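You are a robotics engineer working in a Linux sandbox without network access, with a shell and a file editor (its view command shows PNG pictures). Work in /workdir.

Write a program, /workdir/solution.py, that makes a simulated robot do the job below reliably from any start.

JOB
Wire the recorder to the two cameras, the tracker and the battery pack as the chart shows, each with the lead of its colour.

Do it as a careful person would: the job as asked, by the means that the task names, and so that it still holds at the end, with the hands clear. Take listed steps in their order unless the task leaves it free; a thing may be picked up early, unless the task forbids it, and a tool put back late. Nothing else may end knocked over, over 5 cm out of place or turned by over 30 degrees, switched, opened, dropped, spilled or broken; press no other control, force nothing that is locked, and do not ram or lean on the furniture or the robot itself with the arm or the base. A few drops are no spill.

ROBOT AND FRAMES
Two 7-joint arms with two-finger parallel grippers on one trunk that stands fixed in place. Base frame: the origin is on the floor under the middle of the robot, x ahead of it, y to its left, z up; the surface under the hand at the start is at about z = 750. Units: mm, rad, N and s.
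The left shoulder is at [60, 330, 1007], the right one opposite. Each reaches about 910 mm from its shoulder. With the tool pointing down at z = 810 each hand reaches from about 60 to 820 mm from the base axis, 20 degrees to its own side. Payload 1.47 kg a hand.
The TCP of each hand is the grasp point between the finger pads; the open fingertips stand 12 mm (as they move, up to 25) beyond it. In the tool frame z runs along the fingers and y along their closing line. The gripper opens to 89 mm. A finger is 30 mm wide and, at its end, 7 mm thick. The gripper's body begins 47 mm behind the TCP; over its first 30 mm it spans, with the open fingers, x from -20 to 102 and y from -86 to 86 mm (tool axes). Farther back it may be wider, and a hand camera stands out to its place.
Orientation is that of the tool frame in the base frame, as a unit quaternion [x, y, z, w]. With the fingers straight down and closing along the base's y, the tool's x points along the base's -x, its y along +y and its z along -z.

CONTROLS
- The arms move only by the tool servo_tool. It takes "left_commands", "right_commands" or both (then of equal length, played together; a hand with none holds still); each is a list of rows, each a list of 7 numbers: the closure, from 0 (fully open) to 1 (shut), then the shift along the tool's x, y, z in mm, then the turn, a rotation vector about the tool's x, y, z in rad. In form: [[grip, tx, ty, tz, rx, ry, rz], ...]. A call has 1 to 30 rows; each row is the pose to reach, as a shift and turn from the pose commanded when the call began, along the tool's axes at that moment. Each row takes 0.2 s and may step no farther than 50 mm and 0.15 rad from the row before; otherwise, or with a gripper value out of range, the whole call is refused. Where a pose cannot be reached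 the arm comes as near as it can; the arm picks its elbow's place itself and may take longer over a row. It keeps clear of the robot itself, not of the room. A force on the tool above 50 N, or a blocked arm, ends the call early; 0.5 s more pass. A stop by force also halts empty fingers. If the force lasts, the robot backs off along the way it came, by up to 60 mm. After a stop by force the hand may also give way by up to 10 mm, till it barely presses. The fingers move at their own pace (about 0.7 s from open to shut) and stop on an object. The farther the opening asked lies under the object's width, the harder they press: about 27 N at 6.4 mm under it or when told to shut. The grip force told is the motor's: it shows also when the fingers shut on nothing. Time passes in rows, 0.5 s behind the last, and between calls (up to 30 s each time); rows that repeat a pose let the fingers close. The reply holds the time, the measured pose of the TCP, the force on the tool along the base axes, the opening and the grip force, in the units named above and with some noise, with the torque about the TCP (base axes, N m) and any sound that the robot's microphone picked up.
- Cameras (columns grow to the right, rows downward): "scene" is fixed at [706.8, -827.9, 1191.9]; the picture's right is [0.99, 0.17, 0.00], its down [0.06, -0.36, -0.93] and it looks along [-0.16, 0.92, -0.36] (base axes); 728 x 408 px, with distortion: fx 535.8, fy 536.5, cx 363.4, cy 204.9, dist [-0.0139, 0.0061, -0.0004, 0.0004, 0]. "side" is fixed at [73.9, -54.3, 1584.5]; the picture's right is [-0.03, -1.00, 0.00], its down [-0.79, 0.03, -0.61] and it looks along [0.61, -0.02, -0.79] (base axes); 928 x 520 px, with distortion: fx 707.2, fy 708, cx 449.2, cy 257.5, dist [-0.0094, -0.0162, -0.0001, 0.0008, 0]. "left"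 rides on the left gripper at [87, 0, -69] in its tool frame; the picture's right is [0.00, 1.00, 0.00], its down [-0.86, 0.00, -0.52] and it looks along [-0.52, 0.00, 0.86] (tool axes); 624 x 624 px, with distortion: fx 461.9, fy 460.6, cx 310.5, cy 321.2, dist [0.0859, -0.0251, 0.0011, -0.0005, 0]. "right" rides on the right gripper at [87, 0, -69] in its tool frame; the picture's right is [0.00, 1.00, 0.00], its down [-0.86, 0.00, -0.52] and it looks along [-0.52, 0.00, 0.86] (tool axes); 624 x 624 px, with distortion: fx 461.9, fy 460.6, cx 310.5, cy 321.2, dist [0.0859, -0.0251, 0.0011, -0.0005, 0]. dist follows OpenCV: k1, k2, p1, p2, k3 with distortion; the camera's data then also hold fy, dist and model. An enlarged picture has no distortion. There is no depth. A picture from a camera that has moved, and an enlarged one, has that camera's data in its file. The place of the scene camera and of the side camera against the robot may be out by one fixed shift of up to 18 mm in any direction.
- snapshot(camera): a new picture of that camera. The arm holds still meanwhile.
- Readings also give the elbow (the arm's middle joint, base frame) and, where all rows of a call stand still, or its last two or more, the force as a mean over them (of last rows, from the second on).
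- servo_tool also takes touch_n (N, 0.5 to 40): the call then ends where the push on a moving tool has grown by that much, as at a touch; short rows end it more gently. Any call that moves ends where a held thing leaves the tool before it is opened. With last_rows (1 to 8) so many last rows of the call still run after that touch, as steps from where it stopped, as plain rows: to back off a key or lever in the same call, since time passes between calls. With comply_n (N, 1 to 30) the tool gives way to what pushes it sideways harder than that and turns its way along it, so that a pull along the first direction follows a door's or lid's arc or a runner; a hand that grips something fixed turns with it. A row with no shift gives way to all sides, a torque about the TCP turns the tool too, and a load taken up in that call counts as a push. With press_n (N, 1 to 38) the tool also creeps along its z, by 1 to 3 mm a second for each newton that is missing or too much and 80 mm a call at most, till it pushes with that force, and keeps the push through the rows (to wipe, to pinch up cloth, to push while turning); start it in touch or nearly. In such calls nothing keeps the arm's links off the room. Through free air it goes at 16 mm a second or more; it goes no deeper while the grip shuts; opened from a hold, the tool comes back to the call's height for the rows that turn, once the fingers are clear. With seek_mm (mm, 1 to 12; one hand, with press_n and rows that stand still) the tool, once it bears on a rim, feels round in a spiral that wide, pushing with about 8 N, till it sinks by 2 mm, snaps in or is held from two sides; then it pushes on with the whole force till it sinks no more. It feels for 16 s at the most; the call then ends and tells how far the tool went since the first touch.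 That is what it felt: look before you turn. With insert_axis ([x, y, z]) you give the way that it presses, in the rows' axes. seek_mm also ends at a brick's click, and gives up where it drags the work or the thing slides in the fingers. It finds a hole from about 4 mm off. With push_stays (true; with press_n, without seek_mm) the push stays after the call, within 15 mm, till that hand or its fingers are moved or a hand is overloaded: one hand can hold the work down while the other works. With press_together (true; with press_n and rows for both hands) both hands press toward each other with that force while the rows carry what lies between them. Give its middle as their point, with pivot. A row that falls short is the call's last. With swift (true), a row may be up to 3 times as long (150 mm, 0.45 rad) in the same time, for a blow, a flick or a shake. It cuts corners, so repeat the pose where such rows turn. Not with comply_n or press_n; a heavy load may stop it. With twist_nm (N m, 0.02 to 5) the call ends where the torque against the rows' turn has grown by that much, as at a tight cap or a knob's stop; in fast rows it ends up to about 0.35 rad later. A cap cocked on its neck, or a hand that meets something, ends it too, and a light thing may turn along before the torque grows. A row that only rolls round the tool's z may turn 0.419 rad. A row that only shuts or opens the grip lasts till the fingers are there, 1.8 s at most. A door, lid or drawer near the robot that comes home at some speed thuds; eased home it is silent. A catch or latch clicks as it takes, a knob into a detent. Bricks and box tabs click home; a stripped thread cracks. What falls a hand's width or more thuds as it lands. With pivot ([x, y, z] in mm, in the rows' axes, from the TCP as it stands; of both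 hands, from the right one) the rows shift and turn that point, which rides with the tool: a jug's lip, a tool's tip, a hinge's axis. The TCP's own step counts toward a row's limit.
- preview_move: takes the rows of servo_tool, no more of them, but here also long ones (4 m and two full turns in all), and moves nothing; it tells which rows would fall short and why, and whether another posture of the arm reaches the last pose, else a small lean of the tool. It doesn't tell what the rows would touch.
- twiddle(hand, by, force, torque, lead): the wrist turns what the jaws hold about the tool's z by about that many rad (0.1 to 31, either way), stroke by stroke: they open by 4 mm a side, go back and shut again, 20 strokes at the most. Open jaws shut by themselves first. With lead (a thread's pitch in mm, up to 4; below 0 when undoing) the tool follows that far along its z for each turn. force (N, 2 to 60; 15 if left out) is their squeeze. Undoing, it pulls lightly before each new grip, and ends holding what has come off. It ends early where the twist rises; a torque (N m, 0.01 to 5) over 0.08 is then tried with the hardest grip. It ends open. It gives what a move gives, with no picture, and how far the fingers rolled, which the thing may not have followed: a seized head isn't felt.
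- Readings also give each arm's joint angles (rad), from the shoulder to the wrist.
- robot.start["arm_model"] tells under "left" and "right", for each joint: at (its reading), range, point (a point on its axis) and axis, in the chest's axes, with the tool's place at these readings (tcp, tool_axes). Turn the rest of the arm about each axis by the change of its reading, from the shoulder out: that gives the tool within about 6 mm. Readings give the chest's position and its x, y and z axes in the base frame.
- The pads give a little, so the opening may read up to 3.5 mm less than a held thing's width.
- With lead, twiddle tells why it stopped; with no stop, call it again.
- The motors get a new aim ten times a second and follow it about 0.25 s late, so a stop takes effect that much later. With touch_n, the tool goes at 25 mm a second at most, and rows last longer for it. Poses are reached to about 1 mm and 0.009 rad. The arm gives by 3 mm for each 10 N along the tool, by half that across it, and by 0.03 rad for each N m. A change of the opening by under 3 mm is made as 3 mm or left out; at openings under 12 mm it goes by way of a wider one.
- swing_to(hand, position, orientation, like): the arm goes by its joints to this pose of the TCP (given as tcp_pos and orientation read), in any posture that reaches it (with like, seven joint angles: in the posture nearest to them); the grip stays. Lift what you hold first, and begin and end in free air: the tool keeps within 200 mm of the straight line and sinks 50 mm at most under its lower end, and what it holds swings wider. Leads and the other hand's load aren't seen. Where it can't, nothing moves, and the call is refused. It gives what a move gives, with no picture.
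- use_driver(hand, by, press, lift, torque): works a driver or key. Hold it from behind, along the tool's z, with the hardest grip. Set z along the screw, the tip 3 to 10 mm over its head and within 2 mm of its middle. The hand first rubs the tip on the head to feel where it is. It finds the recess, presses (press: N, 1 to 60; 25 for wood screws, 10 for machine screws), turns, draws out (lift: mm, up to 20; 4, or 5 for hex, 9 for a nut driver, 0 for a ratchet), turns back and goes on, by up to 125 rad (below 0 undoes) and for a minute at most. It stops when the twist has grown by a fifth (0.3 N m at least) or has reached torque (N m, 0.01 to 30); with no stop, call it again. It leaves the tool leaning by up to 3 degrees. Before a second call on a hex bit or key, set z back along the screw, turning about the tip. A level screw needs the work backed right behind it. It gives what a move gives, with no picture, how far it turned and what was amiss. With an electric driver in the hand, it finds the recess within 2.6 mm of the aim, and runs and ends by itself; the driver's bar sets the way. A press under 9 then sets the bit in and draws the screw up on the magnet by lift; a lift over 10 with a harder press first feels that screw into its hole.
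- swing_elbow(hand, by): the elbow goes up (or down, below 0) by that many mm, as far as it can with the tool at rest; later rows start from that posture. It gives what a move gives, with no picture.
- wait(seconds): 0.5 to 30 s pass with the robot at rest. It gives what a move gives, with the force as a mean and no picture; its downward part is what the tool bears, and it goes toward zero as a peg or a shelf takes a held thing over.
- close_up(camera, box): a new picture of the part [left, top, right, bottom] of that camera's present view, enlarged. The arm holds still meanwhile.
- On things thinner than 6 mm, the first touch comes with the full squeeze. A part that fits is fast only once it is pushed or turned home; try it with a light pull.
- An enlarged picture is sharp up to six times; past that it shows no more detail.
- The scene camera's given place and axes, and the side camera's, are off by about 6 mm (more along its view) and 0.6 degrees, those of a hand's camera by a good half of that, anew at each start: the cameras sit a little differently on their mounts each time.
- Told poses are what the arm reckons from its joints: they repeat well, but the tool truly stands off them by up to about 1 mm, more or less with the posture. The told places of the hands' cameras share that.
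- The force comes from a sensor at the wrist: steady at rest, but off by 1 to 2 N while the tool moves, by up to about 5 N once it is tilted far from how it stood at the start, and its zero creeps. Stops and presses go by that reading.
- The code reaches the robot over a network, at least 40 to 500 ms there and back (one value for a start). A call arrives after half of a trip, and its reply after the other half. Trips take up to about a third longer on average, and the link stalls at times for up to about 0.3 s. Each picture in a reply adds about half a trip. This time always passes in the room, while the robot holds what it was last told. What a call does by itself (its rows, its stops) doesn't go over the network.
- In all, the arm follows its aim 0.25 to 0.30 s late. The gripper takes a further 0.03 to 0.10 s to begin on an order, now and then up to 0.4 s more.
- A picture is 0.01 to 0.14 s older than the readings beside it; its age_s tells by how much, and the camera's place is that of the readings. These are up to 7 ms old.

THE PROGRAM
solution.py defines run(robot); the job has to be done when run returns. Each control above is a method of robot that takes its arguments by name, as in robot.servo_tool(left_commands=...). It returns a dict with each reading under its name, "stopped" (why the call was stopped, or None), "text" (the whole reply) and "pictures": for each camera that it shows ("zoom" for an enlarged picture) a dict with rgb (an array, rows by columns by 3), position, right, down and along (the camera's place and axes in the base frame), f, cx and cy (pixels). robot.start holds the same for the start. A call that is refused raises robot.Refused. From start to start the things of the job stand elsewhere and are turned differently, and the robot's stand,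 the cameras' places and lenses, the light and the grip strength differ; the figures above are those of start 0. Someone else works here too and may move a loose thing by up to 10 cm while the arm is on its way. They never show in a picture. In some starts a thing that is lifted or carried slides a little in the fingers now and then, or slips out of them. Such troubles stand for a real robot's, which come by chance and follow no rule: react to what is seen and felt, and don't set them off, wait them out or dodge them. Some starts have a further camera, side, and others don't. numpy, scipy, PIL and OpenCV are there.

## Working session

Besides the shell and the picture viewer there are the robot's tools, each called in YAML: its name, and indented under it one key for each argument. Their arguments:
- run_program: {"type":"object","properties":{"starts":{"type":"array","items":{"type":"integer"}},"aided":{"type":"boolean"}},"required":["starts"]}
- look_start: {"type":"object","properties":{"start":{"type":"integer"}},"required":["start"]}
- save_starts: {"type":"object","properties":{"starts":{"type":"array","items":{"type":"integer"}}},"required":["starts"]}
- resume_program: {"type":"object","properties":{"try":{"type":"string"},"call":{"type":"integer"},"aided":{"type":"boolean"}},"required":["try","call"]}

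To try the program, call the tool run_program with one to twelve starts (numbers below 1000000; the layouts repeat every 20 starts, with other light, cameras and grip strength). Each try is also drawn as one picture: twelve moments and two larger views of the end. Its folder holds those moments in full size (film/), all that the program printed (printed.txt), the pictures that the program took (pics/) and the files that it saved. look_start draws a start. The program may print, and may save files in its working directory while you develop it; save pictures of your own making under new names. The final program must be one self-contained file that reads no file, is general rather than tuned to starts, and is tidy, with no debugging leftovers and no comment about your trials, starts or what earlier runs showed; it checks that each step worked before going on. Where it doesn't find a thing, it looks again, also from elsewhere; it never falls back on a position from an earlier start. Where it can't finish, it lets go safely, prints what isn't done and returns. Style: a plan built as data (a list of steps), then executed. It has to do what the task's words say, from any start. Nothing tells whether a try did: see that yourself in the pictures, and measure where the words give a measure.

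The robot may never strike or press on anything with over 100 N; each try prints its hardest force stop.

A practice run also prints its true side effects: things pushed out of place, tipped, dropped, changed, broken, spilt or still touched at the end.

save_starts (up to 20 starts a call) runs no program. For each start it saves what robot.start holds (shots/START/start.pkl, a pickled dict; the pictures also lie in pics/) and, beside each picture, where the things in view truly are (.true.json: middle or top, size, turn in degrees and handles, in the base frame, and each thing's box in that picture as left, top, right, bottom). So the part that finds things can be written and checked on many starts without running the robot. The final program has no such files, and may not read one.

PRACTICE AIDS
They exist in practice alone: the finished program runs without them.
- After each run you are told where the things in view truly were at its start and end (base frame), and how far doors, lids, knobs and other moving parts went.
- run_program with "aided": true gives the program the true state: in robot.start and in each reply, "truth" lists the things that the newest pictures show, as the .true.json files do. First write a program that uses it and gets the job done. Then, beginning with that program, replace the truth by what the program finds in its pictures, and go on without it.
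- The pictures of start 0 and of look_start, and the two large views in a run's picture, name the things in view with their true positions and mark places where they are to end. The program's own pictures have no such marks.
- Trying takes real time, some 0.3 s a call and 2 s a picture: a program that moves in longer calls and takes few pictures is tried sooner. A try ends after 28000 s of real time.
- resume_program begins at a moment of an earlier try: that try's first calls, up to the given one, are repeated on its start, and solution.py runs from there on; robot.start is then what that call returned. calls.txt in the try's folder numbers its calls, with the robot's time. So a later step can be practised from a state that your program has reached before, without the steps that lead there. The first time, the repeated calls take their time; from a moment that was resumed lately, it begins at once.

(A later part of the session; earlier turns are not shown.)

```bash
cd /workdir; cat src/80_job.py src/60_bench.py
```

```text
# ---------------------------------------------------------------- whole leads, and the plan

Step = namedtuple("Step", "text action args", defaults=[()])
Way = namedtuple("Way", "on_side awkward cost hand plug")
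TOW_HEIGHT, TOW_SPAN = 210, 310
HANGING_HEIGHT, OVERHANG = 440, 70
DRAG_LIFT = 15
MOST_PLANS = 25
MOST_PLANS = 8  #dev


class Job:
    def __init__(self, robot):
        self.arms = Arms(robot)
        self.bench = Bench(self.arms)
        self.fingers = Fingers(self.arms, self.bench)
        self.setbacks = dict.fromkeys(COLOURS, 0)
        self.colour, self.far_plug, self.pinched, self.missed = None, None, [], []

    # ---- making a lead ready

    def lies_well(self, colour):
        """Whether a lead lies stretched out behind the rail, each plug at the end that its socket is at."""
        plugs = self.bench.leads[colour].plugs
        return [plug.kind for plug in plugs] == self.bench.kinds(colour) \
            and plugs[1].middle[0] - plugs[0].middle[0] > 200 and plugs[0].middle[0] < 200 \
            and all(plug.middle[1] > DEVICE_DEPTH and turn_between(plug.heading, heading) < 75 and not plug.on_side
                    for plug, heading in zip(plugs, (180, 0)))

    def ways_to_take(self, colour):
        """The ways to take one of a lead's loose plugs; best is the left plug of a lead that lies well."""
        bench, chooser = self.bench, self.bench.chooser()
        empty, plugs, ways = bench.empty_sockets(colour), bench.leads[colour].plugs, []
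        for plug, socket, hand in itertools.product(plugs, empty, HANDS):
            own_end = socket is bench.wiring[colour][HANDS.index(hand)]
            if plug.kind is socket.kind and (own_end or hand == "right" and len(empty) == 1):
                grasp = chooser.for_plug(hand, plug, hand == "right")
                awkward = not (hand == "left" and plug is plugs[0] and self.lies_well(colour))
                if grasp:
                    cost = grasp.cost + 15 * repeats(plug.middle, self.missed)
                    ways.append(Way(plug.on_side, awkward, cost, hand, plug))
        return sorted(ways, key=lambda way: way[:3])

    def clutter(self, colour):
        return cv2.GaussianBlur(self.bench.table.besides(colour), (0, 0), 14)

    def drag_way(self, colour, end, hand, grasp):
        """The shift, if a pinch has room for any, that takes a lead's end to the best place."""
        bench, clutter, pinch = self.bench, self.clutter(colour), grasp.place.origin
        low, high = ((20, 125), (330, 170)) if end[1] > 0 else ((40, -100), (400, -75))

        def free(way):
            lifted = [pose(part * way + DRAG_LIFT * UP) * grasp.place for part in (0.1, 0.25, 0.5, 1)]
            return not -20 < (pinch + way)[1] < DEVICE_DEPTH + 25 and self.arms.spare_reach(hand, lifted[-1]) > 0 \
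                and all(bench.room_for(place, grasp.opening) > 1 for place in lifted + [pose(way) * grasp.place])

        def cost(way):
            goal = (end + way)[:2]
            return 600 * clutter[bench.table.cell(goal)] + np.linalg.norm(np.clip(goal, low, high) - goal) \
                + 0.05 * np.linalg.norm(way) + 100 * (np.linalg.norm(way) < 35)

        ways = (length * toward(heading) for heading in range(0, 360, 30) for length in (28, 40, 55, 70, 90))
        return min(filter(free, ways), key=cost, default=None)

    def drag(self, hand, grasp, way):
        """Pinch a lead, a second time and lower if the fingers shut above it, and shift it."""
        arms, place = self.arms, grasp.place
        self.pinched.append(place.origin)
        arms.move({hand: arms.drawn_in(hand, place * pose(110 * UP))})
        shut = self.fingers.close_on(hand, grasp)
        if shut and arms.width(hand) < 0.3:
            place = pose((FINGER_END + HOVER - place.origin[2]) * UP) * place
            shut = self.fingers.close_on(hand, grasp._replace(place=place, opening=12))
        if shut and arms.width(hand) > 0.3:
            for by in (DRAG_LIFT * UP, way + DRAG_LIFT * UP, way + 2 * UP):
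                arms.try_move({hand: pose(by) * place}, step=10, touch_n=8)
        self.fingers.let_go(hand, 10)
        arms.park(hand)

    def drag_clear(self, colour):
        """Pinch a lead near a plug that can't be gripped, or near an end that can't be seen, and draw it clear."""
        bench, chooser = self.bench, self.bench.chooser()
        lead, plugs = bench.table.lead(colour), bench.leads[colour].plugs
        if not len(lead):
            return False
        home = [(s.u, 0, 0) for s in bench.wiring[colour] if s in bench.seated] + [(225, 0, 0)]
        end = plugs[0].middle if plugs else lead[np.linalg.norm(lead - home[0], axis=1).argmax()]
        pinches = [(grasp.cost + 5 * (hand == "right"), hand, grasp) for hand in HANDS
                   for grasp in chooser.for_dragging(hand, colour, plugs, end, self.pinched)]
        for _, hand, grasp in sorted(pinches, key=lambda pinch: pinch[0]):
            way = self.drag_way(colour, end, hand, grasp)
            if way is not None:
                LOG('DRAG', hand, end, way, grasp.place.origin, grasp.opening)  #dev
                self.drag(hand, grasp, way)
                return True
        return False

    def make_ready(self, colour):
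        """See to it that there is room to take a loose plug of a lead, if possible in the best way."""
        self.colour = colour
        for attempt in range(5):
            ways = self.ways_to_take(colour)
            if ways and (attempt > 2 or ways[0].cost < CROWDED and not (ways[0].awkward and self.lies_well(colour))):
                return
            if not self.drag_clear(colour):
                break
            self.bench.survey()
        if not self.ways_to_take(colour):
            raise Trouble(f"the {colour} lead could not be laid clear")

    # ---- taking a lead to its sockets

    def take_first(self, colour):
        """Take a lead's first plug. Only a lead that lies well, with nothing on it, can be towed from where it is."""
        way, lead = self.ways_to_take(colour)[0], self.bench.leads[colour]
        try:
            self.fingers.take(way.hand, way.plug, way.hand == "right")
        except Trouble:
            self.missed.append(way.plug.middle)
            raise
        self.far_plug = None if way.awkward or lead.covers else lead.plugs[1]

    def clear_lane(self, colour):
        """How far behind the rail's front the other leads are least in the way."""
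        clutter = self.clutter(colour)
        return min(range(115, 175, 5), key=lambda v: 0.0003 * v + sum(
            clutter[self.bench.table.cell(np.array([u, v]))] for u in (-10, 20, 50, 270, 300, 330)))

    def hanging_place(self, hand, spot):
        """The hand's place that has a lead hang over a spot, with the lower plug's broad side square to the rail."""
        arms, plug = self.arms, self.arms.held[hand]
        options = []
        for turn in range(-100, 110, 10):
            position = spot + OVERHANG * toward(180 + turn + plug.heading)
            place = arms.leaning(hand, position) * pose((0, 0, 0), turn)
            ahead, left, up = (place * plug.frame).axes.T
            broad = up if plug.on_side else left
            skew = abs(broad - (ahead + UP) * broad[2] / (1 + ahead[2]))[0]
            if turn_between(180 + turn, arms.easy_heading(hand, position)) < 125:
                options.append((skew + 0.002 * abs(turn), turn, place))
        LOG('HANG', hand, min(options)[:2], min(options)[2].origin, angles_of(min(options)[2].axes))  #dev
        return min(options)[2]

    def let_hang(self, hand, colour):
        """Lift a lead till it hangs free, and bring its other plug down flat behind the rail; gives that plug."""
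        arms, lane = self.arms, self.clear_lane(colour)
        u, outward, kind = (320, 0, 1) if hand == "left" else (20, 180, 0)
        arms.rise(hand, 130)
        over_table = np.clip(arms.place(hand).origin[:2], (90, -70), (400, 200))
        arms.move({hand: arms.leaning(hand, (*over_table, HANGING_HEIGHT))}, step=20)
        hanging = self.hanging_place(hand, np.array([u, lane, HANGING_HEIGHT]))
        for place in (hanging, pose(-60 * toward(outward) - 90 * UP) * hanging):
            arms.move({hand: place}, step=15, turn=5)
        return Plug(colour, self.bench.kinds(colour)[kind], pose((u, lane, 0), outward) * pose((-15, 0, 0)))

    def tow_goal(self, colour, far, holder, taker):
        """A clear spot in the free hand's reach that the far plug can be drawn to, and the way there."""
        arms, clutter = self.arms, self.clutter(colour)
        options = []
        for veer, length in itertools.product(range(-20, 35, 5), range(20, 320, 10)):
            heading = 180 + veer if holder == "left" else -veer
            spot = far * [1, 1, 0] + length * toward(heading)
            hand = spot + TOW_SPAN * toward(heading) + TOW_HEIGHT * UP
            short = max(0, 10 - arms.spare_reach(taker, pose(spot + 30 * UP))) \
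                + max(0, -arms.spare_reach(holder, pose(hand)))
            options.append((600 * clutter[self.bench.table.cell(spot)] + short + 2 * max(0, 120 - spot[1])
                            + 0.5 * max(0, -50 - hand[0]) + 0.3 * max(0, 40 - hand[1]) + 0.02 * length
                            + 0.1 * abs(veer), heading, length))
        _, heading, length = min(options)
        return far + length * toward(heading), heading

    def take_second(self, colour):
        """With the hand that holds the lead, draw its far plug to a clear spot; there the other hand takes it."""
        arms, self.colour = self.arms, colour
        holder, taker = HANDS if "left" in arms.held else HANDS[::-1]
        plug = self.far_plug
        for attempt in range(5):
            if plug is None or attempt == 3:
                plug = self.let_hang(holder, colour)
            spot, heading = self.tow_goal(colour, plug.middle, holder, taker)
            LOG('TOW', plug.middle, spot, heading)  #dev
            for point in (plug.middle, spot):
                position = (point + TOW_SPAN * toward(heading)) * [1, 1, 0] + TOW_HEIGHT * UP
                place = pose(position, heading + 180 * (holder == "right"))
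                arms.move({holder: arms.drawn_in(holder, place)}, step=20)
            drawn = plug.at(pose(spot, heading + 180) * pose((BODY / 2, 0, 0)))
            plug, grasp = self.bench.look_at_plug(taker, drawn, taker == "right")
            if grasp and grasp.cost < CROWDED:
                break
            arms.park(taker)
        self.fingers.take(taker, plug, taker == "right")

    def carry(self, colour):
        """Lift the lead over the rail and bend it so that both noses point at the sockets."""
        arms, socket = self.arms, self.bench.wiring[colour][0]
        left, right = (arms.place(hand).origin for hand in HANDS)
        heading = heading_of(left - right)
        high = (right + 30 * toward(arms.inward("right", right))) * [1, 1, 0] + 220 * UP
        u = min(socket.u, 100)
        for goals in [(pose(high + 310 * toward(heading), heading), pose(high, heading)),
                      (pose((u - 35, -70, 220), 180), pose((u + 275, -70, 220), 180)),
                      (pose((u, -70, 160), 90), pose((u + 240, -70, 160), 270)),
                      (pose((0, 0, 55)) * self.fingers.place_at("left", socket, 28),
                       pose((socket.u + 240, -60, 120), 270))]:
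            arms.move(dict(zip(HANDS, goals)), step=25, turn=6)

    def plug_in_last(self, colour):
        """Plug in the held end of a lead whose other end is home."""
        arms = self.arms
        (hand,), (socket,) = arms.held, self.bench.empty_sockets(colour)
        arms.rise(hand, 130)
        arms.move({hand: pose((0, 0, 75)) * self.fingers.place_at(hand, socket, 28)}, step=25)
        self.fingers.plug_in(hand, socket)

    # ---- after trouble

    def lay_down(self, colour):
        """Lay what the hands hold where it can be taken again: before its socket, or stretched behind the rail."""
        arms, empty = self.arms, self.bench.empty_sockets(colour)
        hands = list(arms.held)
        for hand in hands:
            arms.rise(hand, 110 if len(empty) == 1 else 200)
        if len(empty) == 1:
            self.fingers.put_before(hands[0], empty[0])
        else:
            if len(hands) == 1:
                self.let_hang(hands[0], colour)
            lane = self.clear_lane(colour)
            ends = {"left": (np.array([-10, lane, 0]), 180), "right": (np.array([320, lane, 0]), 0)}
            for z in (200, 110):
                arms.move({hand: arms.leaning(hand, ends[hand][0] + z * UP) for hand in hands}, step=25)
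            for hand in hands:
                self.fingers.put_down(hand, *ends[hand])
        for hand in hands:
            arms.park(hand)

    def clear_hands(self, going_on):
        """Park the empty hands. One end of a loose lead may stay in hand to go on from; the rest is laid down."""
        arms, colour = self.arms, self.colour
        arms.rest()
        for hand in HANDS:
            if not arms.holds(hand):
                if arms.closure[hand] == 1:
                    self.fingers.let_go(hand)
                arms.park(hand)
        if arms.held:
            other_end_loose = len(arms.held) < len(self.bench.empty_sockets(colour))
            flat = not any(plug.on_side for plug in arms.held.values())
            if not (going_on and other_end_loose and flat and self.setbacks[colour] % 3):
                self.lay_down(colour)

    def let_go_gently(self):
        """As a last resort: lower what is held until something is touched, open the hands and lift them."""
        arms = self.arms
        for hand in list(arms.held):
            with contextlib.suppress(Trouble, arms.robot.Refused):
                place = arms.place(hand)
                arms.try_move({hand: pose((FINGER_END + 3 - place.origin[2]) * UP) * place}, step=10, touch_n=4)
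        for hand in HANDS:
            with contextlib.suppress(Trouble, arms.robot.Refused):
                self.fingers.let_go(hand, 10)
                arms.park(hand)

    def recover(self, going_on):
        self.far_plug = None
        if self.colour:
            self.setbacks[self.colour] += 1
        if self.bench.rail_found:
            try:
                self.clear_hands(going_on)
            except (Trouble, self.arms.robot.Refused):
                LOG('RECOVERY FAILED', _sys.exc_info()[1])  #dev
                self.let_go_gently()

    # ---- the plans

    def hindrance(self, colour, other):
        """What it costs to take a lead from under another; little if it lies on that one further to the left."""
        leads = self.bench.leads
        if other not in leads[colour].covers:
            return 0
        return 40 if leads[other].covers.get(colour, np.inf) < leads[colour].covers[other] else 140

    def order(self):
        """The unfinished leads: first those that lie on top, have room around their plug and are near the rail."""
        bench, efforts, order = self.bench, {}, []
        for colour, lead in bench.leads.items():
            easy = [way for way in self.ways_to_take(colour) if not way.awkward]
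            efforts[colour] = 25 * self.setbacks[colour] - 30 * (len(bench.empty_sockets(colour)) == 1) \
                + (easy[0].cost + 0.15 * lead.plugs[1].middle[1] if easy else 55)
        LOG('EFFORT', efforts)  #dev
        while efforts:
            order.append(min(efforts, key=lambda c: efforts[c] + sum(self.hindrance(c, other) for other in efforts)))
            del efforts[order[-1]]
        return order

    def looking_plan(self):
        bench = self.bench
        return [Step("find the rail", bench.find_rail)] * (not bench.rail_found) \
            + [Step("read the chart", bench.read_chart)] * (not bench.wiring) \
            + [Step("look over the table", bench.survey)] * (not self.arms.held)

    def lead_plan(self, colour, in_hand):
        steps = [] if in_hand else [Step(f"lay the {colour} lead ready", self.make_ready, [colour]),
                                    Step("take one of its plugs", self.take_first, [colour])]
        if len(self.bench.empty_sockets(colour)) == 1:
            steps.append(Step("plug it into its socket", self.plug_in_last, [colour]))
        else:
            steps += [Step("take its other plug", self.take_second, [colour]),
                      Step("carry it over the rail", self.carry, [colour])]
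            steps += [Step(f"plug it into the {socket.name} socket", self.fingers.plug_in, [hand, socket])
                      for hand, socket in zip(HANDS, self.bench.wiring[colour])]
        return steps + [Step("check the sockets and look over the table", self.bench.survey)]

    def wiring_plan(self):
        in_hand = [plug.colour for plug in self.arms.held.values()]
        colours = in_hand + [colour for colour in self.order() if colour not in in_hand]
        return [step for colour in colours for step in self.lead_plan(colour, colour in in_hand)]


def execute(plan):
    for step in plan:
        print(step.text)
        LOG('STEP', step.text)  #dev
        step.action(*step.args)


def run(robot):
    job = Job(robot)
    for plans_left in reversed(range(MOST_PLANS)):
        try:
            execute(job.looking_plan())
            execute(job.wiring_plan())
            print("All four leads are plugged in.")
            return
        except (Trouble, robot.Refused) as trouble:
            print(f"Planning anew: {trouble}.")
            LOG('TROUBLE', trouble)  #dev
            job.recover(going_on=plans_left > 0)
    with contextlib.suppress(Trouble, robot.Refused):
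        execute(job.looking_plan())
    print("Not done. Still empty:", ", ".join(socket.name for socket in SOCKETS if socket not in job.bench.seated))
# ---------------------------------------------------------------- what is known of the bench

Lead = namedtuple("Lead", "plugs covers")
LOOKOUTS = [(500, 200, 480), (620, 220, 440), (420, 280, 500)]
SOCKET_VIEWS = {
    "right": [(370, 25, 45, 260), (420, 140, 42, 220), (380, 100, 58, 210), (300, 115, 38, 200)],
    "left": [(100, 90, 45, 240), (60, 55, 40, 200), (120, 90, 62, 210), (60, 135, 45, 200)],
}
CHART_VIEWS = [((220, 370, 150), 75, 65, 480), ((200, 370, 150), 90, 55, 430), ((220, 350, 130), 60, 60, 520)]
SURVEY_VIEWS = {"left": [(90, -25, 90), (90, 130, 270)], "right": [(350, -50, 180), (390, 130, 270)]}
CLOSE_LOOK, WIDE_LOOK = 135, 235


class Bench:
    def __init__(self, arms):
        self.arms = arms
        self.overviews, self.lookouts, self.rail_found = [], itertools.cycle(LOOKOUTS), False
        self.chart, self.wiring = None, {}
        self.table, self.leads, self.seated = None, {}, set()

    def kinds(self, colour):
        return [socket.kind for socket in self.wiring[colour]]

    def empty_sockets(self, colour):
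        return [socket for socket in self.wiring[colour] if socket not in self.seated]

    def chooser(self, table=None):
        return GraspChooser(self.arms, table or self.table, self.chart, self.seated)

    def room_for(self, place, opening):
        return room_at(place.out(hand_shape(opening)), self.chart, self.seated)

    def look_over(self, x, y, height):
        """Pictures that look down on the table from both sides."""
        arms = self.arms
        arms.base, arms.mounts = pose((0, 0, 0)), {hand: np.zeros(6) for hand in HANDS}
        for hand in HANDS:
            arms.rise(hand, TABLE_Z + 280)
        return [arms.look_from(hand, aimed((x, side * y, TABLE_Z), 180, 0, height))
                for hand, side in zip(HANDS, (1, -1))]

    def find_rail(self):
        """Find the rail roughly, then fix it and both hand cameras by looking into its sockets."""
        arms, views = self.arms, []
        if self.overviews:
            self.overviews += self.look_over(*next(self.lookouts))
        else:
            self.overviews = [View(arms.robot.start["pictures"][hand], hand) for hand in HANDS]
        arms.base = guess_rail(self.overviews)
        for hand in SOCKET_VIEWS:
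            arms.settle(hand)
        for hand, aims in SOCKET_VIEWS.items():
            views += [arms.look_from(hand, aimed((u, 0, SOCKET_Z), *aim)) for u, *aim in aims]
            arms.base, arms.mounts = calibrate(arms.base, views)
            if hand == "right":
                arms.park(hand)
        self.rail_found = True
        _pk.dump(dict(base=(arms.base.origin, arms.base.axes), mounts=arms.mounts), open('cal.pkl', 'wb'))  #dev

    def read_chart(self):
        for aim in CHART_VIEWS:
            view = self.arms.look_from("left", aimed(*aim))
            self.chart = find_chart(view)
            colours = self.chart and read_chart(view, self.chart)
            LOG('CHART', self.chart and self.chart.origin, self.chart and angles_of(self.chart.axes), colours)  #dev
            if colours:
                self.wiring = {colour: [s for s, c in zip(SOCKETS, colours) if c == colour] for colour in COLOURS}
                return
        raise Trouble("the chart could not be read")

    def survey(self):
        """Look down in front of the rail and behind it; note the loose leads and any socket that has emptied."""
        arms = self.arms
        views = []
        arms.park("right")
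        for hand, aims in SURVEY_VIEWS.items():
            arms.jaws(hand, FULL_OPENING)
            arms.rise(hand, 130)
            views += [arms.look_from(hand, aimed((u, v, 0), heading, 0, 340)) for u, v, heading in aims]
            arms.park(hand)
        self.table = TableMap(views, self.chart)
        emptied = {socket for colour, sockets in self.wiring.items() for socket in sockets if socket in self.seated
                   and not seen_in_socket(self.table.view_of((socket.u, -BODY)), socket, colour)}
        self.seated -= emptied
        self.leads = {colour: self.find_lead(colour) for colour in COLOURS if self.empty_sockets(colour)}
        if emptied:
            raise Trouble("a plug is no longer in its socket")

    def find_lead(self, colour):
        """A lead's loose plugs from left to right, one of each kind that it needs, and what lies on it."""
        kinds = [socket.kind for socket in self.empty_sockets(colour)]
        found = self.table.plugs(colour, kinds, self.seated, lying_plug)
        count = min(len(found), len(kinds))
        choices = [[fits[kind] for fits, kind in zip(some, order)]
                   for some in itertools.combinations(found, count) for order in itertools.permutations(kinds)]
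        plugs = sorted(min(choices, key=lambda plugs: sum(map(doubt, plugs))), key=lambda plug: plug.middle[0])
        covers = self.table.covers(colour, plugs[0].tail, plugs[1].tail) if len(plugs) == 2 else {}
        LOG('LEAD', colour, [(p.kind.name, p.middle.round(), round(p.heading), p.on_side, round(p.misfit, 2)) for p in plugs], {c: int(n) for c, n in covers.items()})  #dev
        return Lead(plugs, covers)

    def hover_over(self, hand, plug, backwards, height):
        """A picture from above a plug's place, with the hand turned as if to take it."""
        arms, near = self.arms, plug.middle
        easy = arms.easy_heading(hand, near)
        heading = np.clip(nearest_turn(plug.heading + 180 * backwards, easy), easy - 120, easy + 120)
        hover = pose((near[0], near[1], height), heading)
        if near[1] < 0:
            hover.origin[1] -= max(0.0, hover.out(CAMERA_AT)[1])
        arms.jaws(hand, 35)
        return arms.look_from(hand, arms.drawn_in(hand, hover, lambda place: self.room_for(place, 35) > 13))

    def look_at_plug(self, hand, expected, backwards):
        """Find a plug anew from close by, after a wider look if need be; gives it and the best grasp on it, if any."""
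        height = CLOSE_LOOK
        for _ in range(5):
            near, view = expected.middle, self.hover_over(hand, expected, backwards, height)
            table = TableMap([view], self.chart, [(c - 160, c + 160) for c in near[:2]])
            self.table.add(view, slack=100)
            found = table.plugs(expected.colour, [expected.kind], self.seated, tilted_plug)
            if not found:
                if height == WIDE_LOOK:
                    break
                height = WIDE_LOOK
                continue
            plug = min((fits[expected.kind] for fits in found), key=lambda plug: np.linalg.norm(plug.middle - near))
            LOG('SEEN', plug.colour, plug.kind.name, plug.on_side, plug.frame.out([(plug.kind.nose - 38) / 2, 0, 0]), angles_of(plug.frame.axes).round(), 'wide' * (height == WIDE_LOOK), plug.misfit)  #dev
            if height == CLOSE_LOOK and np.linalg.norm((plug.middle - near)[:2]) < 35 \
                    and turn_between(plug.heading, expected.heading) < 30:
                return plug, self.chooser(table).for_plug(hand, plug, backwards)
            expected, height = plug, CLOSE_LOOK
        raise Trouble(f"the {expected.colour} plug is not where it was")
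```

```bash
cd /workdir; cat src/10_base.py src/20_rail.py
```

```text
"""Wire the recorder to the cameras, the tracker and the battery pack as the chart shows.

The rail is found and the hand cameras are calibrated on its sockets, the chart is read, and then
each lead is lifted over the rail with both hands and its plugs are pushed home one after the other.

Rail coordinates: u runs along the rail from the tracker's socket, v from the devices' front faces
backwards, z up from the table. Lengths are in mm and angles in degrees.
"""
import contextlib
import functools
import itertools
from collections import namedtuple

import cv2
import numpy as np
from scipy import ndimage, sparse
from scipy.optimize import least_squares
from scipy.sparse.csgraph import dijkstra
from scipy.spatial.transform import Rotation

Kind = namedtuple("Kind", "name width height nose hole")
NET = Kind("network", 16, 14, 13, (12.8, 9.0))
USB_A = Kind("USB-A", 17, 11, 9, (13.0, 5.5))
USB_C = Kind("USB-C", 14, 10, 6, (9.3, 3.6))
BARREL = Kind("barrel", 13, 13, 10, (6.4, 6.4))
BODY, BOOT, CABLE_RADIUS = 28, 10, 2.0

Socket = namedtuple("Socket", "name u kind shade")
SOCKETS = [
    Socket("tracker", 0, NET, 1.0),
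    Socket("camera B", 85, USB_C, 0.45),
    Socket("recorder NET", 165, NET, 0.2),
    Socket("recorder CAM A", 205, USB_A, 0.2),
    Socket("recorder CAM B", 245, USB_A, 0.2),
    Socket("recorder POWER", 285, BARREL, 0.2),
    Socket("camera A", 365, USB_C, 0.45),
    Socket("battery", 450, BARREL, 0.15),
]
SOCKET_Z = 35
DEVICE_SPANS = [(-23.5, 23.5), (61.5, 108.5), (141, 309), (341.5, 388.5), (426.5, 473.5)]
DEVICE_DEPTH, DEVICE_TOP = 50, 63.5
TABLE_Z = 750
HANDS = ("left", "right")
UP = np.array([0.0, 0.0, 1.0])


class Trouble(Exception):
    """A step did not work out."""


# ---------------------------------------------------------------- geometry

def unit(vector):
    return vector / np.linalg.norm(vector)


def toward(heading):
    return np.array([np.cos(np.radians(heading)), np.sin(np.radians(heading)), 0.0])


def heading_of(vector):
    return np.degrees(np.arctan2(vector[1], vector[0]))


def nearest_turn(angle, reference):
    """The angle, give or take whole turns, that lies nearest to the reference."""
    return angle + 360 * np.round((reference - angle) / 360)


def turn_between(first, second):
    return abs(nearest_turn(first, second) - second)


def axes_of(angles):
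    """Axes (ahead, left, up) for a heading, a pitch (nose up) and a roll."""
    heading, pitch, roll = angles
    return Rotation.from_euler("ZYX", [heading, -pitch, roll], degrees=True).as_matrix()


def angles_of(axes):
    return Rotation.from_matrix(axes).as_euler("ZYX", degrees=True) * [1, -1, 1]


class Frame:
    """A place with axes, given in the frame that holds it."""

    def __init__(self, origin, axes):
        self.origin, self.axes = np.array(origin, float), np.array(axes, float)

    def out(self, points):
        return np.asarray(points, float) @ self.axes.T + self.origin

    def into(self, points):
        return (np.asarray(points, float) - self.origin) @ self.axes

    def __mul__(self, inner):
        return Frame(self.out(inner.origin), self.axes @ inner.axes)

    def inverse(self):
        return Frame(-self.origin @ self.axes, self.axes.T)

    def nudged(self, change):
        """This frame after a shift (mm) and a turn (degrees) along and about its own axes."""
        return self * Frame(change[:3], Rotation.from_rotvec(change[3:], degrees=True).as_matrix())


def pose(position, heading=0.0, pitch=0.0, roll=0.0):
    return Frame(position, axes_of((heading, pitch, roll)))


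def grid(first, second, z, step):
    """Points of a level plane; rows run along the second axis, columns along the first."""
    a, b = np.meshgrid(np.arange(*first, step), np.arange(*second, step))
    return np.stack([a, b, np.full(a.shape, float(z))], -1)


class View:
    """A picture with its camera model."""

    def __init__(self, picture, hand, wide_open=True, darkest=38):
        self.hand, self.rgb, self.wide_open, self.darkest = hand, picture["rgb"], wide_open, darkest
        left, _, right = np.linalg.svd(np.array([picture[k] for k in ("right", "down", "along")]).T)
        self.told = Frame(picture["position"], left @ right)
        self.frame, self.colours = self.told, None
        self.focal = np.array([picture["f"], picture.get("fy", picture["f"])])
        self.centre = np.array([picture["cx"], picture["cy"]])
        self.dist = np.zeros(5) if picture.get("dist") is None else np.array(picture["dist"], float)

    def project(self, points, frame=None):
        local = (frame or self.frame).into(points)
        depth = np.maximum(local[..., 2], 1e-3)
        x, y = np.clip(local[..., 0] / depth, -1.2, 1.2), np.clip(local[..., 1] / depth, -1.2, 1.2)
        k1, k2, p1, p2, k3 = self.dist
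        r2 = x * x + y * y
        gain = 1 + r2 * (k1 + r2 * (k2 + r2 * k3))
        bent = np.stack([x * gain + 2 * p1 * x * y + p2 * (r2 + 2 * x * x),
                         y * gain + p1 * (r2 + 2 * y * y) + 2 * p2 * x * y], -1)
        return bent * self.focal + self.centre

    def sample(self, points, image=None):
        """The picture, or a map of it, at a grid of points, and which of them lie within it."""
        pixels = self.project(points).astype(np.float32)
        inside = ((pixels > 0) & (pixels < np.array(self.rgb.shape[1::-1]) - 1)).all(-1)
        colours = cv2.remap(self.rgb if image is None else image, pixels[..., 0], pixels[..., 1], cv2.INTER_LINEAR)
        return colours.astype(np.float32), inside

    def scale_at(self, point):
        """Pixels to the millimetre."""
        return self.focal[0] / np.linalg.norm(point - self.frame.origin)

    def at_height(self, point, z):
        """The point at that height on the same line of sight."""
        camera = self.frame.origin
        return camera + (point - camera) * (z - camera[2]) / (point[2] - camera[2])

    def past_fingers(self, points):
        """Which points are not hidden by the hand's own fingers."""
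        local = self.frame.into(points)
        x, y = abs(local[..., 0] / local[..., 2]), local[..., 1] / local[..., 2]
        return (y < 0.14) | ((x < 0.31) & self.wide_open)


# ---------------------------------------------------------------- finding the rail

def rail_patterns(points):
    """What the rail looks like from above: weights for 'not wood', 'dark' and 'dark on top'."""
    u, v = points[..., 0], points[..., 1]
    tops = [(u > a) & (u < b) & (v > 0) & (v < DEVICE_DEPTH) for a, b in DEVICE_SPANS]
    devices = np.any(tops, axis=0)
    margin = (u > -50) & (u < 500) & (v > -25) & (v < DEVICE_DEPTH + 25) & ~devices
    dome = np.hypot(u, v - 32) < 13
    return [devices - 0.7 * margin,
            1.0 * (tops[2] | tops[4]) + 0.5 * (tops[1] | tops[3]) - 0.6 * margin,
            4.0 * dome - 2.5 * (tops[0] & ~dome)]


def rail_evidence(view, area, step):
    """Maps that answer to rail_patterns; zero where the view shows nothing."""
    layers, seen = [], True
    for z in (0, DEVICE_TOP):
        points = grid(*area, TABLE_Z + z, step)
        colours, inside = view.sample(points)
        seen = seen & inside & view.past_fingers(points)
        layers.append(colours)
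    whole = view.rgb[::4, ::4].reshape(-1, 3).astype(np.float32) + 10
    warmth = (whole[:, 0] - whole[:, 2]) / whole.sum(1)
    wood = np.median(whole[warmth > np.percentile(warmth, 75)], axis=0)
    cold = [np.clip(1.4 - 1.6 * (c[..., 0] - c[..., 2]) / (c.sum(-1) + 30) * wood.sum() / (wood[0] - wood[2]), 0, 1)
            * np.clip(2 - c.sum(-1) / wood.sum(), 0.5, 1) for c in layers]
    dark = [np.clip(1.5 - 1.8 * c.sum(-1) / wood.sum(), 0, 1) for c in layers]
    return [(layer - 0.5) * seen for layer in (np.minimum(*cold), np.minimum(*dark), dark[1])]


def guess_rail(views, step=3.0, reach=285):
    """The rail's frame, to about a centimetre, from pictures that look down on the table."""
    area = ((-150, 1200), (-850, 850))
    maps = np.sum([rail_evidence(view, area, step) for view in views], axis=0).astype(np.float32)
    window = grid((-reach, reach + 1), (-reach, reach + 1), 0, step)
    middle = np.array([225.0, DEVICE_DEPTH / 2, 0])

    def trial(yaw):
        patterns = rail_patterns(pose((0, 0, 0), yaw).into(window) + middle)
        score = sum(cv2.matchTemplate(layer, pattern.astype(np.float32), cv2.TM_CCORR)
                    for layer, pattern in zip(maps, patterns))
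        _, best, _, (col, row) = cv2.minMaxLoc(score)
        return best, yaw, (area[0][0] + reach + col * step, area[1][0] + reach + row * step, TABLE_Z)

    rough = max(trial(yaw) for yaw in np.arange(-180, 180, 4.0))[1]
    _, yaw, centre = max(trial(yaw) for yaw in rough + np.arange(-3, 3.1, 0.5))
    return pose(pose(centre, yaw).out(-middle), yaw)


FACE_SCALE = 5


def socket_pattern(socket):
    """A socket seen square on: a dark hole with a thin bright rim in the device's face."""
    half = np.array(socket.kind.hole) / 2
    count = np.round((half + 3) * FACE_SCALE)
    x, y = np.meshgrid(*[np.arange(-n, n + 1) / FACE_SCALE for n in count])
    if socket.kind is BARREL:
        out = np.hypot(x, y) - half[0]
    else:
        out = np.maximum(abs(x) - half[0], abs(y) - half[1])
    shade = np.clip(out * FACE_SCALE + 0.5, 0, 1) \
        - (1 - socket.shade) * np.clip((out - 0.75) * FACE_SCALE + 0.5, 0, 1)
    return cv2.GaussianBlur(shade.astype(np.float32), (0, 0), 0.3 * FACE_SCALE)


def socket_scores(view, socket, radius, depth):
    """How well the socket fits at each shift within the radius, at that depth, or None if it is out of sight."""
    line = view.frame.origin - [socket.u, 0, SOCKET_Z]
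    if np.linalg.norm(line) > 330 or -line[1] < 0.35 * np.linalg.norm(line):
        return None
    pattern = socket_pattern(socket)
    rows, cols = [n // 2 + radius * FACE_SCALE for n in pattern.shape]
    du, dz = np.meshgrid(np.arange(-cols, cols + 1) / FACE_SCALE, np.arange(-rows, rows + 1) / FACE_SCALE)
    face, inside = view.sample(np.stack([socket.u + du, 0 * du + depth, SOCKET_Z + dz], -1))
    if inside.mean() < 0.9:
        return None
    return cv2.matchTemplate(face.mean(-1), pattern, cv2.TM_CCOEFF_NORMED)


def sight_sockets(view, radius, depths):
    """The sockets that a view shows, as (view, socket, pixel); they must agree on one shift of the rail."""
    slack, trials = 3 * FACE_SCALE, []
    for depth in depths:
        scores = {s: socket_scores(view, s, radius, depth) for s in SOCKETS}
        scores = {s: score for s, score in scores.items() if score is not None}
        joint = sum(np.clip(ndimage.maximum_filter(score, slack), 0, 1) ** 6 for score in scores.values())
        trials.append((np.max(joint), depth, joint, scores))
    best, depth, joint, scores = max(trials)
    if not scores:
        return []
    near = ndimage.maximum_filter(joint == best, 2 * slack)
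    near[[0, -1], :] = near[:, [0, -1]] = False
    found = []
    for socket, score in scores.items():
        row, col = np.unravel_index(np.where(near, score, -1).argmax(), score.shape)
        lines = score[row, col - 1:col + 2], score[row - 1:row + 2, col]
        if score[row, col] < 0.75 or any(b <= max(a, c) for a, b, c in lines):
            continue
        fine = [(a - c) / (2 * (a - 2 * b + c)) for a, b, c in lines]
        du, dz = (np.array([col, row]) + fine) / FACE_SCALE - radius
        found.append((view, socket, view.project([socket.u + du, depth, SOCKET_Z + dz])))
    return found


def adjust(rail, sightings):
    """The rail's frame and each hand camera's mounting error that best explain the sightings."""
    spread = np.array([20, 20, 1.0, 4] + [3, 3, 6, 0.4, 0.4, 0.4] * 2)

    def unpack(x):
        return rail * pose((x[0], x[1], x[2] + TABLE_Z - rail.origin[2]), x[3]), dict(zip(HANDS, (x[4:10], x[10:])))

    def misfit(x):
        frame, mounts = unpack(x)
        errors = [view.project(frame.out([socket.u, 0, SOCKET_Z]), view.told.nudged(mounts[view.hand])) - pixel
                  for view, socket, pixel in sightings]
        return np.r_[np.ravel(errors) / 0.6, x / spread]

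    fit = least_squares(misfit, np.zeros(16), loss="soft_l1", f_scale=2.0)
    return *unpack(fit.x), float(np.median(abs(fit.fun[:-16]))) * 0.6


def calibrate(rail, views):
    """The rail's frame and the mounting errors, from a wide and then a narrow search for the sockets."""
    mounts = {hand: np.zeros(6) for hand in HANDS}
    for radius, depths in ((16, range(-24, 25, 4)), (5, (-3, 0, 3)), (4, (0,))):
        for view in views:
            view.frame = rail.inverse() * view.told.nudged(mounts[view.hand])
        sightings = [sighting for view in views for sighting in sight_sockets(view, radius, depths)]
        if not sightings:
            raise Trouble("the sockets are not where the rail seemed to be")
        rail, mounts, error = adjust(rail, sightings)
    counts = [sum(seen.hand == view.hand for seen, _, _ in sightings) for view in views]
    LOG('CAL', rail.origin, angles_of(rail.axes)[0], mounts, error, counts)  #dev
    if min(counts) < 5 or error > 1.0:
        raise Trouble("the sockets could not be made out")
    return rail, mounts
```

```bash
cd /workdir; cat src/30_leads.py
```

```text
# ---------------------------------------------------------------- the chart, the leads and their plugs

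COLOURS = ("red", "green", "blue", "yellow")
CHART_LEAN = 27


def ramp(value, middle, width):
    return np.clip((value - middle) / width + 0.5, 0, 1)


def hues(view):
    """Redness and blueness against green, as log ratios, so that shade does not matter."""
    logs = np.log(cv2.GaussianBlur(view.rgb.astype(np.float32), (0, 0), 0.7) + 0.26 * view.darkest)
    return logs[..., 0] - logs[..., 1], logs[..., 2] - logs[..., 1]


def colour_maps(view):
    """For each pixel, how far (0 to 1) it has each lead's colour. Wood, grey and glare share one tint."""
    if view.colours is None:
        red, blue = hues(view)
        tint = -blue - 2 * red
        tint -= np.clip(np.median(tint), -0.15, 0.15)
        lit = ramp(cv2.GaussianBlur(view.rgb, (0, 0), 1.0).max(-1), view.darkest, 0.42 * view.darkest)
        view.colours = np.stack([
            ramp(-tint, 0.45, 0.4),
            ramp(tint, 0.48, 0.4) * ramp(-red, 0.14, 0.1) * ramp(-blue, -0.05, 0.1),
            ramp(blue - red, 0.42, 0.3) * ramp(blue, 0.12, 0.1),
            ramp(tint, 0.28, 0.25) * ramp(red, -0.08, 0.08) * ramp(-blue, 0.3, 0.2)], -1) * lit[..., None]
    return view.colours


def behind_devices(view, points):
    """Which points the devices hide from the camera."""
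    camera, hidden = view.frame.origin, False
    for z in np.linspace(10, DEVICE_TOP + 2, 7):
        part = (z - points[..., 2]) / (camera[2] - points[..., 2])
        u, v = (points[..., k] + part * (camera[k] - points[..., k]) for k in (0, 1))
        hidden = hidden | ((part > 0) & (v > 1) & (v < DEVICE_DEPTH - 1)
                           & np.any([(u > a) & (u < b) for a, b in DEVICE_SPANS], axis=0))
    return hidden


def find_chart(view):
    """The chart's frame: its origin on the foot line, x along that line and z out of its face."""
    paleness = np.minimum(hues(view)[1], 0)
    strip = grid((-130, 131), (-130, 130), 0, 1.0)[:, ::10]
    best = (0.1, None)
    for yaw in np.arange(-24, 24.1, 1.0):
        across = pose((190, 300, 0), yaw)
        values, inside = view.sample(across.out(strip), paleness)
        step = np.r_[np.linspace(0.2, 1, 9), 0, -np.linspace(1, 0.2, 9)]
        profile = ndimage.median_filter(values, (41, 1), mode="nearest").mean(1)
        rise = np.convolve(profile, step / step[:9].sum(), "same") \
            * ndimage.minimum_filter1d(inside.all(1), len(step), mode="constant")
        if rise.max() > best[0]:
            best = rise.max(), pose(across.out(strip[rise.argmax(), 13]), yaw, 0, 90 - CHART_LEAN)
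    return best[1]


def read_chart(view, chart):
    """The colour of each socket's plug symbol, from left to right, or None if that is not plain."""
    maps, inside = view.sample(chart.out(grid((-350, 350), (60, 290), 0, 1.0)), colour_maps(view))
    symbols = []
    for k, colour in enumerate(COLOURS):
        thick = ndimage.binary_opening((maps[..., k] > 0.5) & inside, np.ones((10, 8)))
        labels, count = ndimage.label(thick)
        if count != 2:
            return None
        symbols += [(col, colour) for _, col in ndimage.center_of_mass(thick, labels, [1, 2])]
    return [colour for _, colour in sorted(symbols)]


class TableMap:
    """The lead colours on the table top, at one pixel a millimetre, put together from some views."""

    def __init__(self, views, chart, area=((-120, 570), (-230, 340))):
        self.views, self.chart, self.points = [], chart, grid(*area, 5, 1.0)
        self.corner = self.points[0, 0, :2]
        self.maps = np.zeros(self.points.shape[:2] + (len(COLOURS),), np.float32)
        self.source = np.full(self.points.shape[:2], -1)
        self.distance = np.full(self.source.shape, np.inf)
        for view in views:
            self.add(view)

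    def add(self, view, slack=0):
        """Take from a view what it shows from nearer by, give or take the slack."""
        maps, inside = view.sample(self.points, colour_maps(view))
        distance = np.linalg.norm(self.points - view.frame.origin, axis=-1)
        better = inside & view.past_fingers(self.points) & ~behind_devices(view, self.points) \
            & (self.chart.into(self.points)[..., 2] > 0) & (distance < self.distance + slack)
        self.maps[better], self.source[better], self.distance[better] = maps[better], len(self.views), distance[better]
        self.views.append(view)

    def cell(self, points):
        cells = np.round(np.asarray(points)[..., :2] - self.corner).astype(int)
        rows, cols = self.source.shape
        return np.clip(cells[..., 1], 0, rows - 1), np.clip(cells[..., 0], 0, cols - 1)

    def view_of(self, point):
        return self.views[self.source[self.cell(point)]]

    def of(self, colour):
        return self.maps[..., COLOURS.index(colour)]

    def besides(self, colour):
        return np.delete(self.maps, COLOURS.index(colour), -1).max(-1)

    def plugs(self, colour, kinds, seated, fit):
        """The plugs of that colour that lie on the table, each as it fits each of the kinds."""
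        own = self.of(colour)
        thick = cv2.GaussianBlur(own, (0, 0), 5)
        window = grid((-36, 37), (-36, 37), 0, 1.0)
        found = []
        for _ in range(4):
            row, col = np.unravel_index(thick.argmax(), thick.shape)
            if thick[row, col] < 0.5:
                break
            cv2.circle(thick, (int(col), int(row)), 22, 0, -1)
            patch = cv2.getRectSubPix(own, (89, 89), (float(col), float(row)))
            trials = []
            for heading in range(0, 360, 8):
                x, y, _ = np.moveaxis(pose((0, 0, 0), heading).into(window), -1, 0)
                shape = (abs(x) < 14) & (abs(y) < 7) | (x < 0) & (x > -32) & (abs(y) < 3)
                around = (abs(x) < 32) & (abs(y) < 13) & ~shape
                score = cv2.matchTemplate(patch, (shape - 0.6 * around).astype(np.float32), cv2.TM_CCORR)
                _, best, _, at = cv2.minMaxLoc(score)
                trials.append((best, heading, at))
            _, heading, at = max(trials)
            middle = self.points[row, col] + [at[0] - 8, at[1] - 8, 0]
            view = self.view_of(self.points[row, col])
            if any(np.linalg.norm(view.at_height(middle, SOCKET_Z) - [s.u, -BODY / 2, SOCKET_Z]) < 14 for s in seated):
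                continue
            guess = pose(middle + BODY / 2 * toward(heading), heading)
            fits = {kind: fit(view, colour, kind, guess) for kind in set(kinds)}
            plug = min(fits.values(), key=lambda plug: plug.misfit)
            if plug.misfit < 0.3 and all(np.linalg.norm(plug.middle - other[plug.kind].middle) > 10 for other in found):
                found.append(fits)
        return found

    def lead(self, colour):
        """The points that show a lead, without stray specks of its colour."""
        labels, _ = ndimage.label(self.of(colour) > 0.5, np.ones((3, 3)))
        return self.points[(labels > 0) & (np.bincount(labels.ravel())[labels] > 40)]

    def covers(self, colour, first, second):
        """The other leads that lie on a cable between two points, each with the least u at which it does."""
        own, others = cv2.GaussianBlur(self.of(colour), (0, 0), 1.2), self.besides(colour)
        gap = np.where(cv2.dilate(others, np.ones((3, 3))) > 0.4, 0.25, np.where(self.source < 0, 0.12, 0.02))
        cost = (1 / np.maximum(own ** 2, gap)).ravel()
        index = np.arange(cost.size).reshape(own.shape)
        pairs = [(index[:, :-1], index[:, 1:], 1), (index[:-1], index[1:], 1),
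                 (index[:-1, :-1], index[1:, 1:], 1.414), (index[:-1, 1:], index[1:, :-1], 1.414)]
        a, b = (np.concatenate([pair[k].ravel() for pair in pairs]) for k in (0, 1))
        lengths = np.concatenate([np.full(pair[0].size, pair[2]) for pair in pairs])
        graph = sparse.csr_matrix((lengths * (cost[a] + cost[b]), (a, b)), shape=(cost.size,) * 2)
        before = dijkstra(graph, False, index[self.cell(second)], return_predecessors=True)[1]
        chain = [index[self.cell(first)]]
        while before[chain[-1]] >= 0:
            chain.append(before[chain[-1]])
        shown, u = self.maps.reshape(-1, len(COLOURS))[chain], self.points[..., 0].ravel()[chain]
        covered = (shown.T > 0.4) & (shown[:, COLOURS.index(colour)] < 0.3)
        return {other: u[where].min() for other, where in zip(COLOURS, covered) if where.sum() > 1}


class Plug:
    """A plug; its frame sits in the middle of the body's front face, with x along the nose."""

    def __init__(self, colour, kind, frame, on_side=False, misfit=0.0):
        self.colour, self.kind, self.frame, self.on_side, self.misfit = colour, kind, frame, on_side, misfit
        self.tip, self.middle, self.tail = frame.out([[x, 0, 0] for x in (kind.nose, -BODY / 2, -BODY - BOOT)])
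        self.heading = heading_of(frame.axes[:, 0])
        self.across, self.tall = (kind.height, kind.width) if on_side else (kind.width, kind.height)

    def at(self, frame, misfit=0.0):
        return Plug(self.colour, self.kind, frame, self.on_side, misfit)


def box_corners(*spans):
    return np.array(list(itertools.product(*spans)), float)


def plug_parts(plug, rounding=2.0):
    """Point clouds whose hulls are the body, the boot and the first bit of cable."""
    ball = np.array([unit(p) for p in box_corners(*[(-1, 0, 1)] * 3) if p.any()])
    corners = box_corners(*[(-1, 1)] * 3) * (np.array([BODY, plug.across, plug.tall]) / 2 - rounding)
    body = (corners[:, None] + rounding * ball).reshape(-1, 3) - [BODY / 2, 0, 0]
    turn = np.linspace(0, 2 * np.pi, 12, endpoint=False)

    def ring(x, radius):
        return np.stack([np.full(12, x), radius * np.cos(turn), radius * np.sin(turn)], -1)

    return [body, np.r_[ring(-BODY, 3.6), ring(-BODY - BOOT, 2.6)],
            np.r_[ring(-BODY - BOOT, CABLE_RADIUS), ring(-BODY - BOOT - 8, CABLE_RADIUS)]]


def outside(view, cloud, pixels):
    """How far, in pixels, each pixel lies outside the outline of a convex part."""
    projected = view.project(cloud)
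    corners = projected[cv2.convexHull(projected.astype(np.float32), returnPoints=False).ravel()]
    edges = np.roll(corners, -1, 0) - corners
    normals = np.stack([edges[:, 1], -edges[:, 0]], -1) / (np.linalg.norm(edges, axis=1)[:, None] + 1e-9)
    return (pixels @ normals.T - (corners * normals).sum(1)).max(1)


def fit_outline(view, plug, spreads, held=False):
    """The plug, nudged along the axes that have a spread until its outline fits the patch of its colour.

    The pads mirror a held plug, so only the strip between them counts then."""
    maps, parts, index = colour_maps(view), plug_parts(plug), COLOURS.index(plug.colour)
    own, others = maps[..., index], np.delete(maps, index, -1).max(-1)
    section = np.array([1, plug.across / 2, plug.tall / 2])
    nose = box_corners((0, plug.kind.nose), (-0.84, 0.84), (-0.66, 0.66)) * section
    strip = box_corners((-BODY - BOOT - 4, 8), (-0.8, 0.8), (-1, 1)) * section
    scale, free = view.scale_at(plug.middle), np.flatnonzero(spreads)

    def placed(values):
        change = np.zeros(6)
        change[free] = values[:-1]
        return plug.frame.nudged(change)

    def outline(frame, pixels):
        return np.min([outside(view, frame.out(part), pixels) for part in parts], axis=0)

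    values, misfit = np.zeros(len(free) + 1), 1.0
    for blur in np.maximum(0.8, scale * np.array([2.5, 0.8, 0.2] if held else [1.5, 0.2])):
        frame = placed(values)
        shown = view.project(frame.out(np.r_[parts[0], parts[1]]))
        low = np.maximum(shown.min(0) - 4 * blur - scale, 0)
        high = np.minimum(shown.max(0) + 4 * blur + scale, np.array(own.shape[::-1]) - 1)
        if (high - low).min() < 4:
            return plug.at(frame, 1.0)
        stride = max(1, int(blur * 0.8))
        pixels = grid((int(low[0]), high[0]), (int(low[1]), high[1]), 0, stride)[..., :2].reshape(-1, 2)
        pixels = pixels[abs(outline(frame, pixels)) < 3 * blur + scale]
        cells = tuple(pixels.astype(int).T[::-1])
        weight = 1 - cv2.GaussianBlur(others, (0, 0), blur)[cells]
        if frame.into(view.frame.origin)[0] > 0:
            weight = weight * ramp(outside(view, frame.out(nose), pixels), blur, 2 * blur)
        if held:
            weight = weight * (outside(view, frame.out(strip), pixels) < 0)
        seen = cv2.GaussianBlur(own, (0, 0), blur * 0.7)[cells]
        if weight.sum() < 20:
            return plug.at(frame, 1.0)
        weight *= 40 / np.sqrt(len(pixels))

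        def errors(values):
            inside = 0.5 - 0.5 * np.tanh((outline(placed(values), pixels) - values[-1]) / blur)
            return np.r_[weight * (inside - seen), values / np.r_[np.array(spreads)[free], 0.3]]

        fit = least_squares(lambda shifted: errors(shifted - 10), values + 10, diff_step=1e-3, xtol=1e-3, max_nfev=20)
        values = fit.x - 10
        misfit = np.sqrt((fit.fun[:-len(values)] ** 2).sum() / (weight ** 2).sum())
    return plug.at(placed(values), misfit)


def doubt(plug):
    return plug.misfit * (1.5 if plug.on_side else 1)


def lying_plug(view, colour, kind, guess):
    """The plug, flat or on its side, that best fits the picture near the guess."""
    plugs = [Plug(colour, kind, guess, on_side) for on_side in {False, kind is not BARREL}]
    plugs = [plug.at(Frame(view.at_height(guess.origin, plug.tall / 2), guess.axes)) for plug in plugs]
    return min((fit_outline(view, plug, [10, 10, 0, 0, 0, 30]) for plug in plugs), key=doubt)


def resting(view, plug):
    """The plug, shifted along the line of sight until it touches the table."""
    lowest = min(plug.frame.out(plug_parts(plug)[0])[:, 2].min(), plug.tip[2] - plug.kind.hole[1] / 2)
    origin = plug.frame.origin
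    return plug.at(Frame(view.at_height(origin, origin[2] - lowest), plug.frame.axes), plug.misfit)


def tilted_plug(view, colour, kind, guess):
    """Like a lying plug, but where that fits far better, one that a bent cable holds on an edge or tail up."""
    level = lying_plug(view, colour, kind, guess)
    if level.misfit < 0.15:
        return level
    starts = [Plug(colour, kind, guess * pose((0, 0, 0), 0, pitch, roll), on_side)
              for on_side in {False, kind is not BARREL} for pitch, roll in ((-20, 0), (0, -30), (0, 30))]
    fits = [resting(view, fit_outline(view, resting(view, plug), [10, 10, 0, 20, 15, 30])) for plug in starts]
    fits = [plug for plug in fits if plug.misfit < 0.65 * level.misfit and abs(angles_of(plug.frame.axes)[2]) < 48]
    return min(fits, key=lambda plug: plug.misfit, default=level)


def seen_in_socket(view, socket, colour):
    """Whether the picture shows a plug of that colour in the socket."""
    plug = Plug(colour, socket.kind, pose((socket.u, 0, SOCKET_Z), 90))
    fitted = fit_outline(view, plug, [5, 2, 0, 0, 0, 3])
    LOG('SOCKET', socket.name, fitted.frame.origin, fitted.heading, fitted.misfit)  #dev
    return fitted.misfit < 0.45 and np.linalg.norm(fitted.frame.origin - plug.frame.origin) < 6
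```

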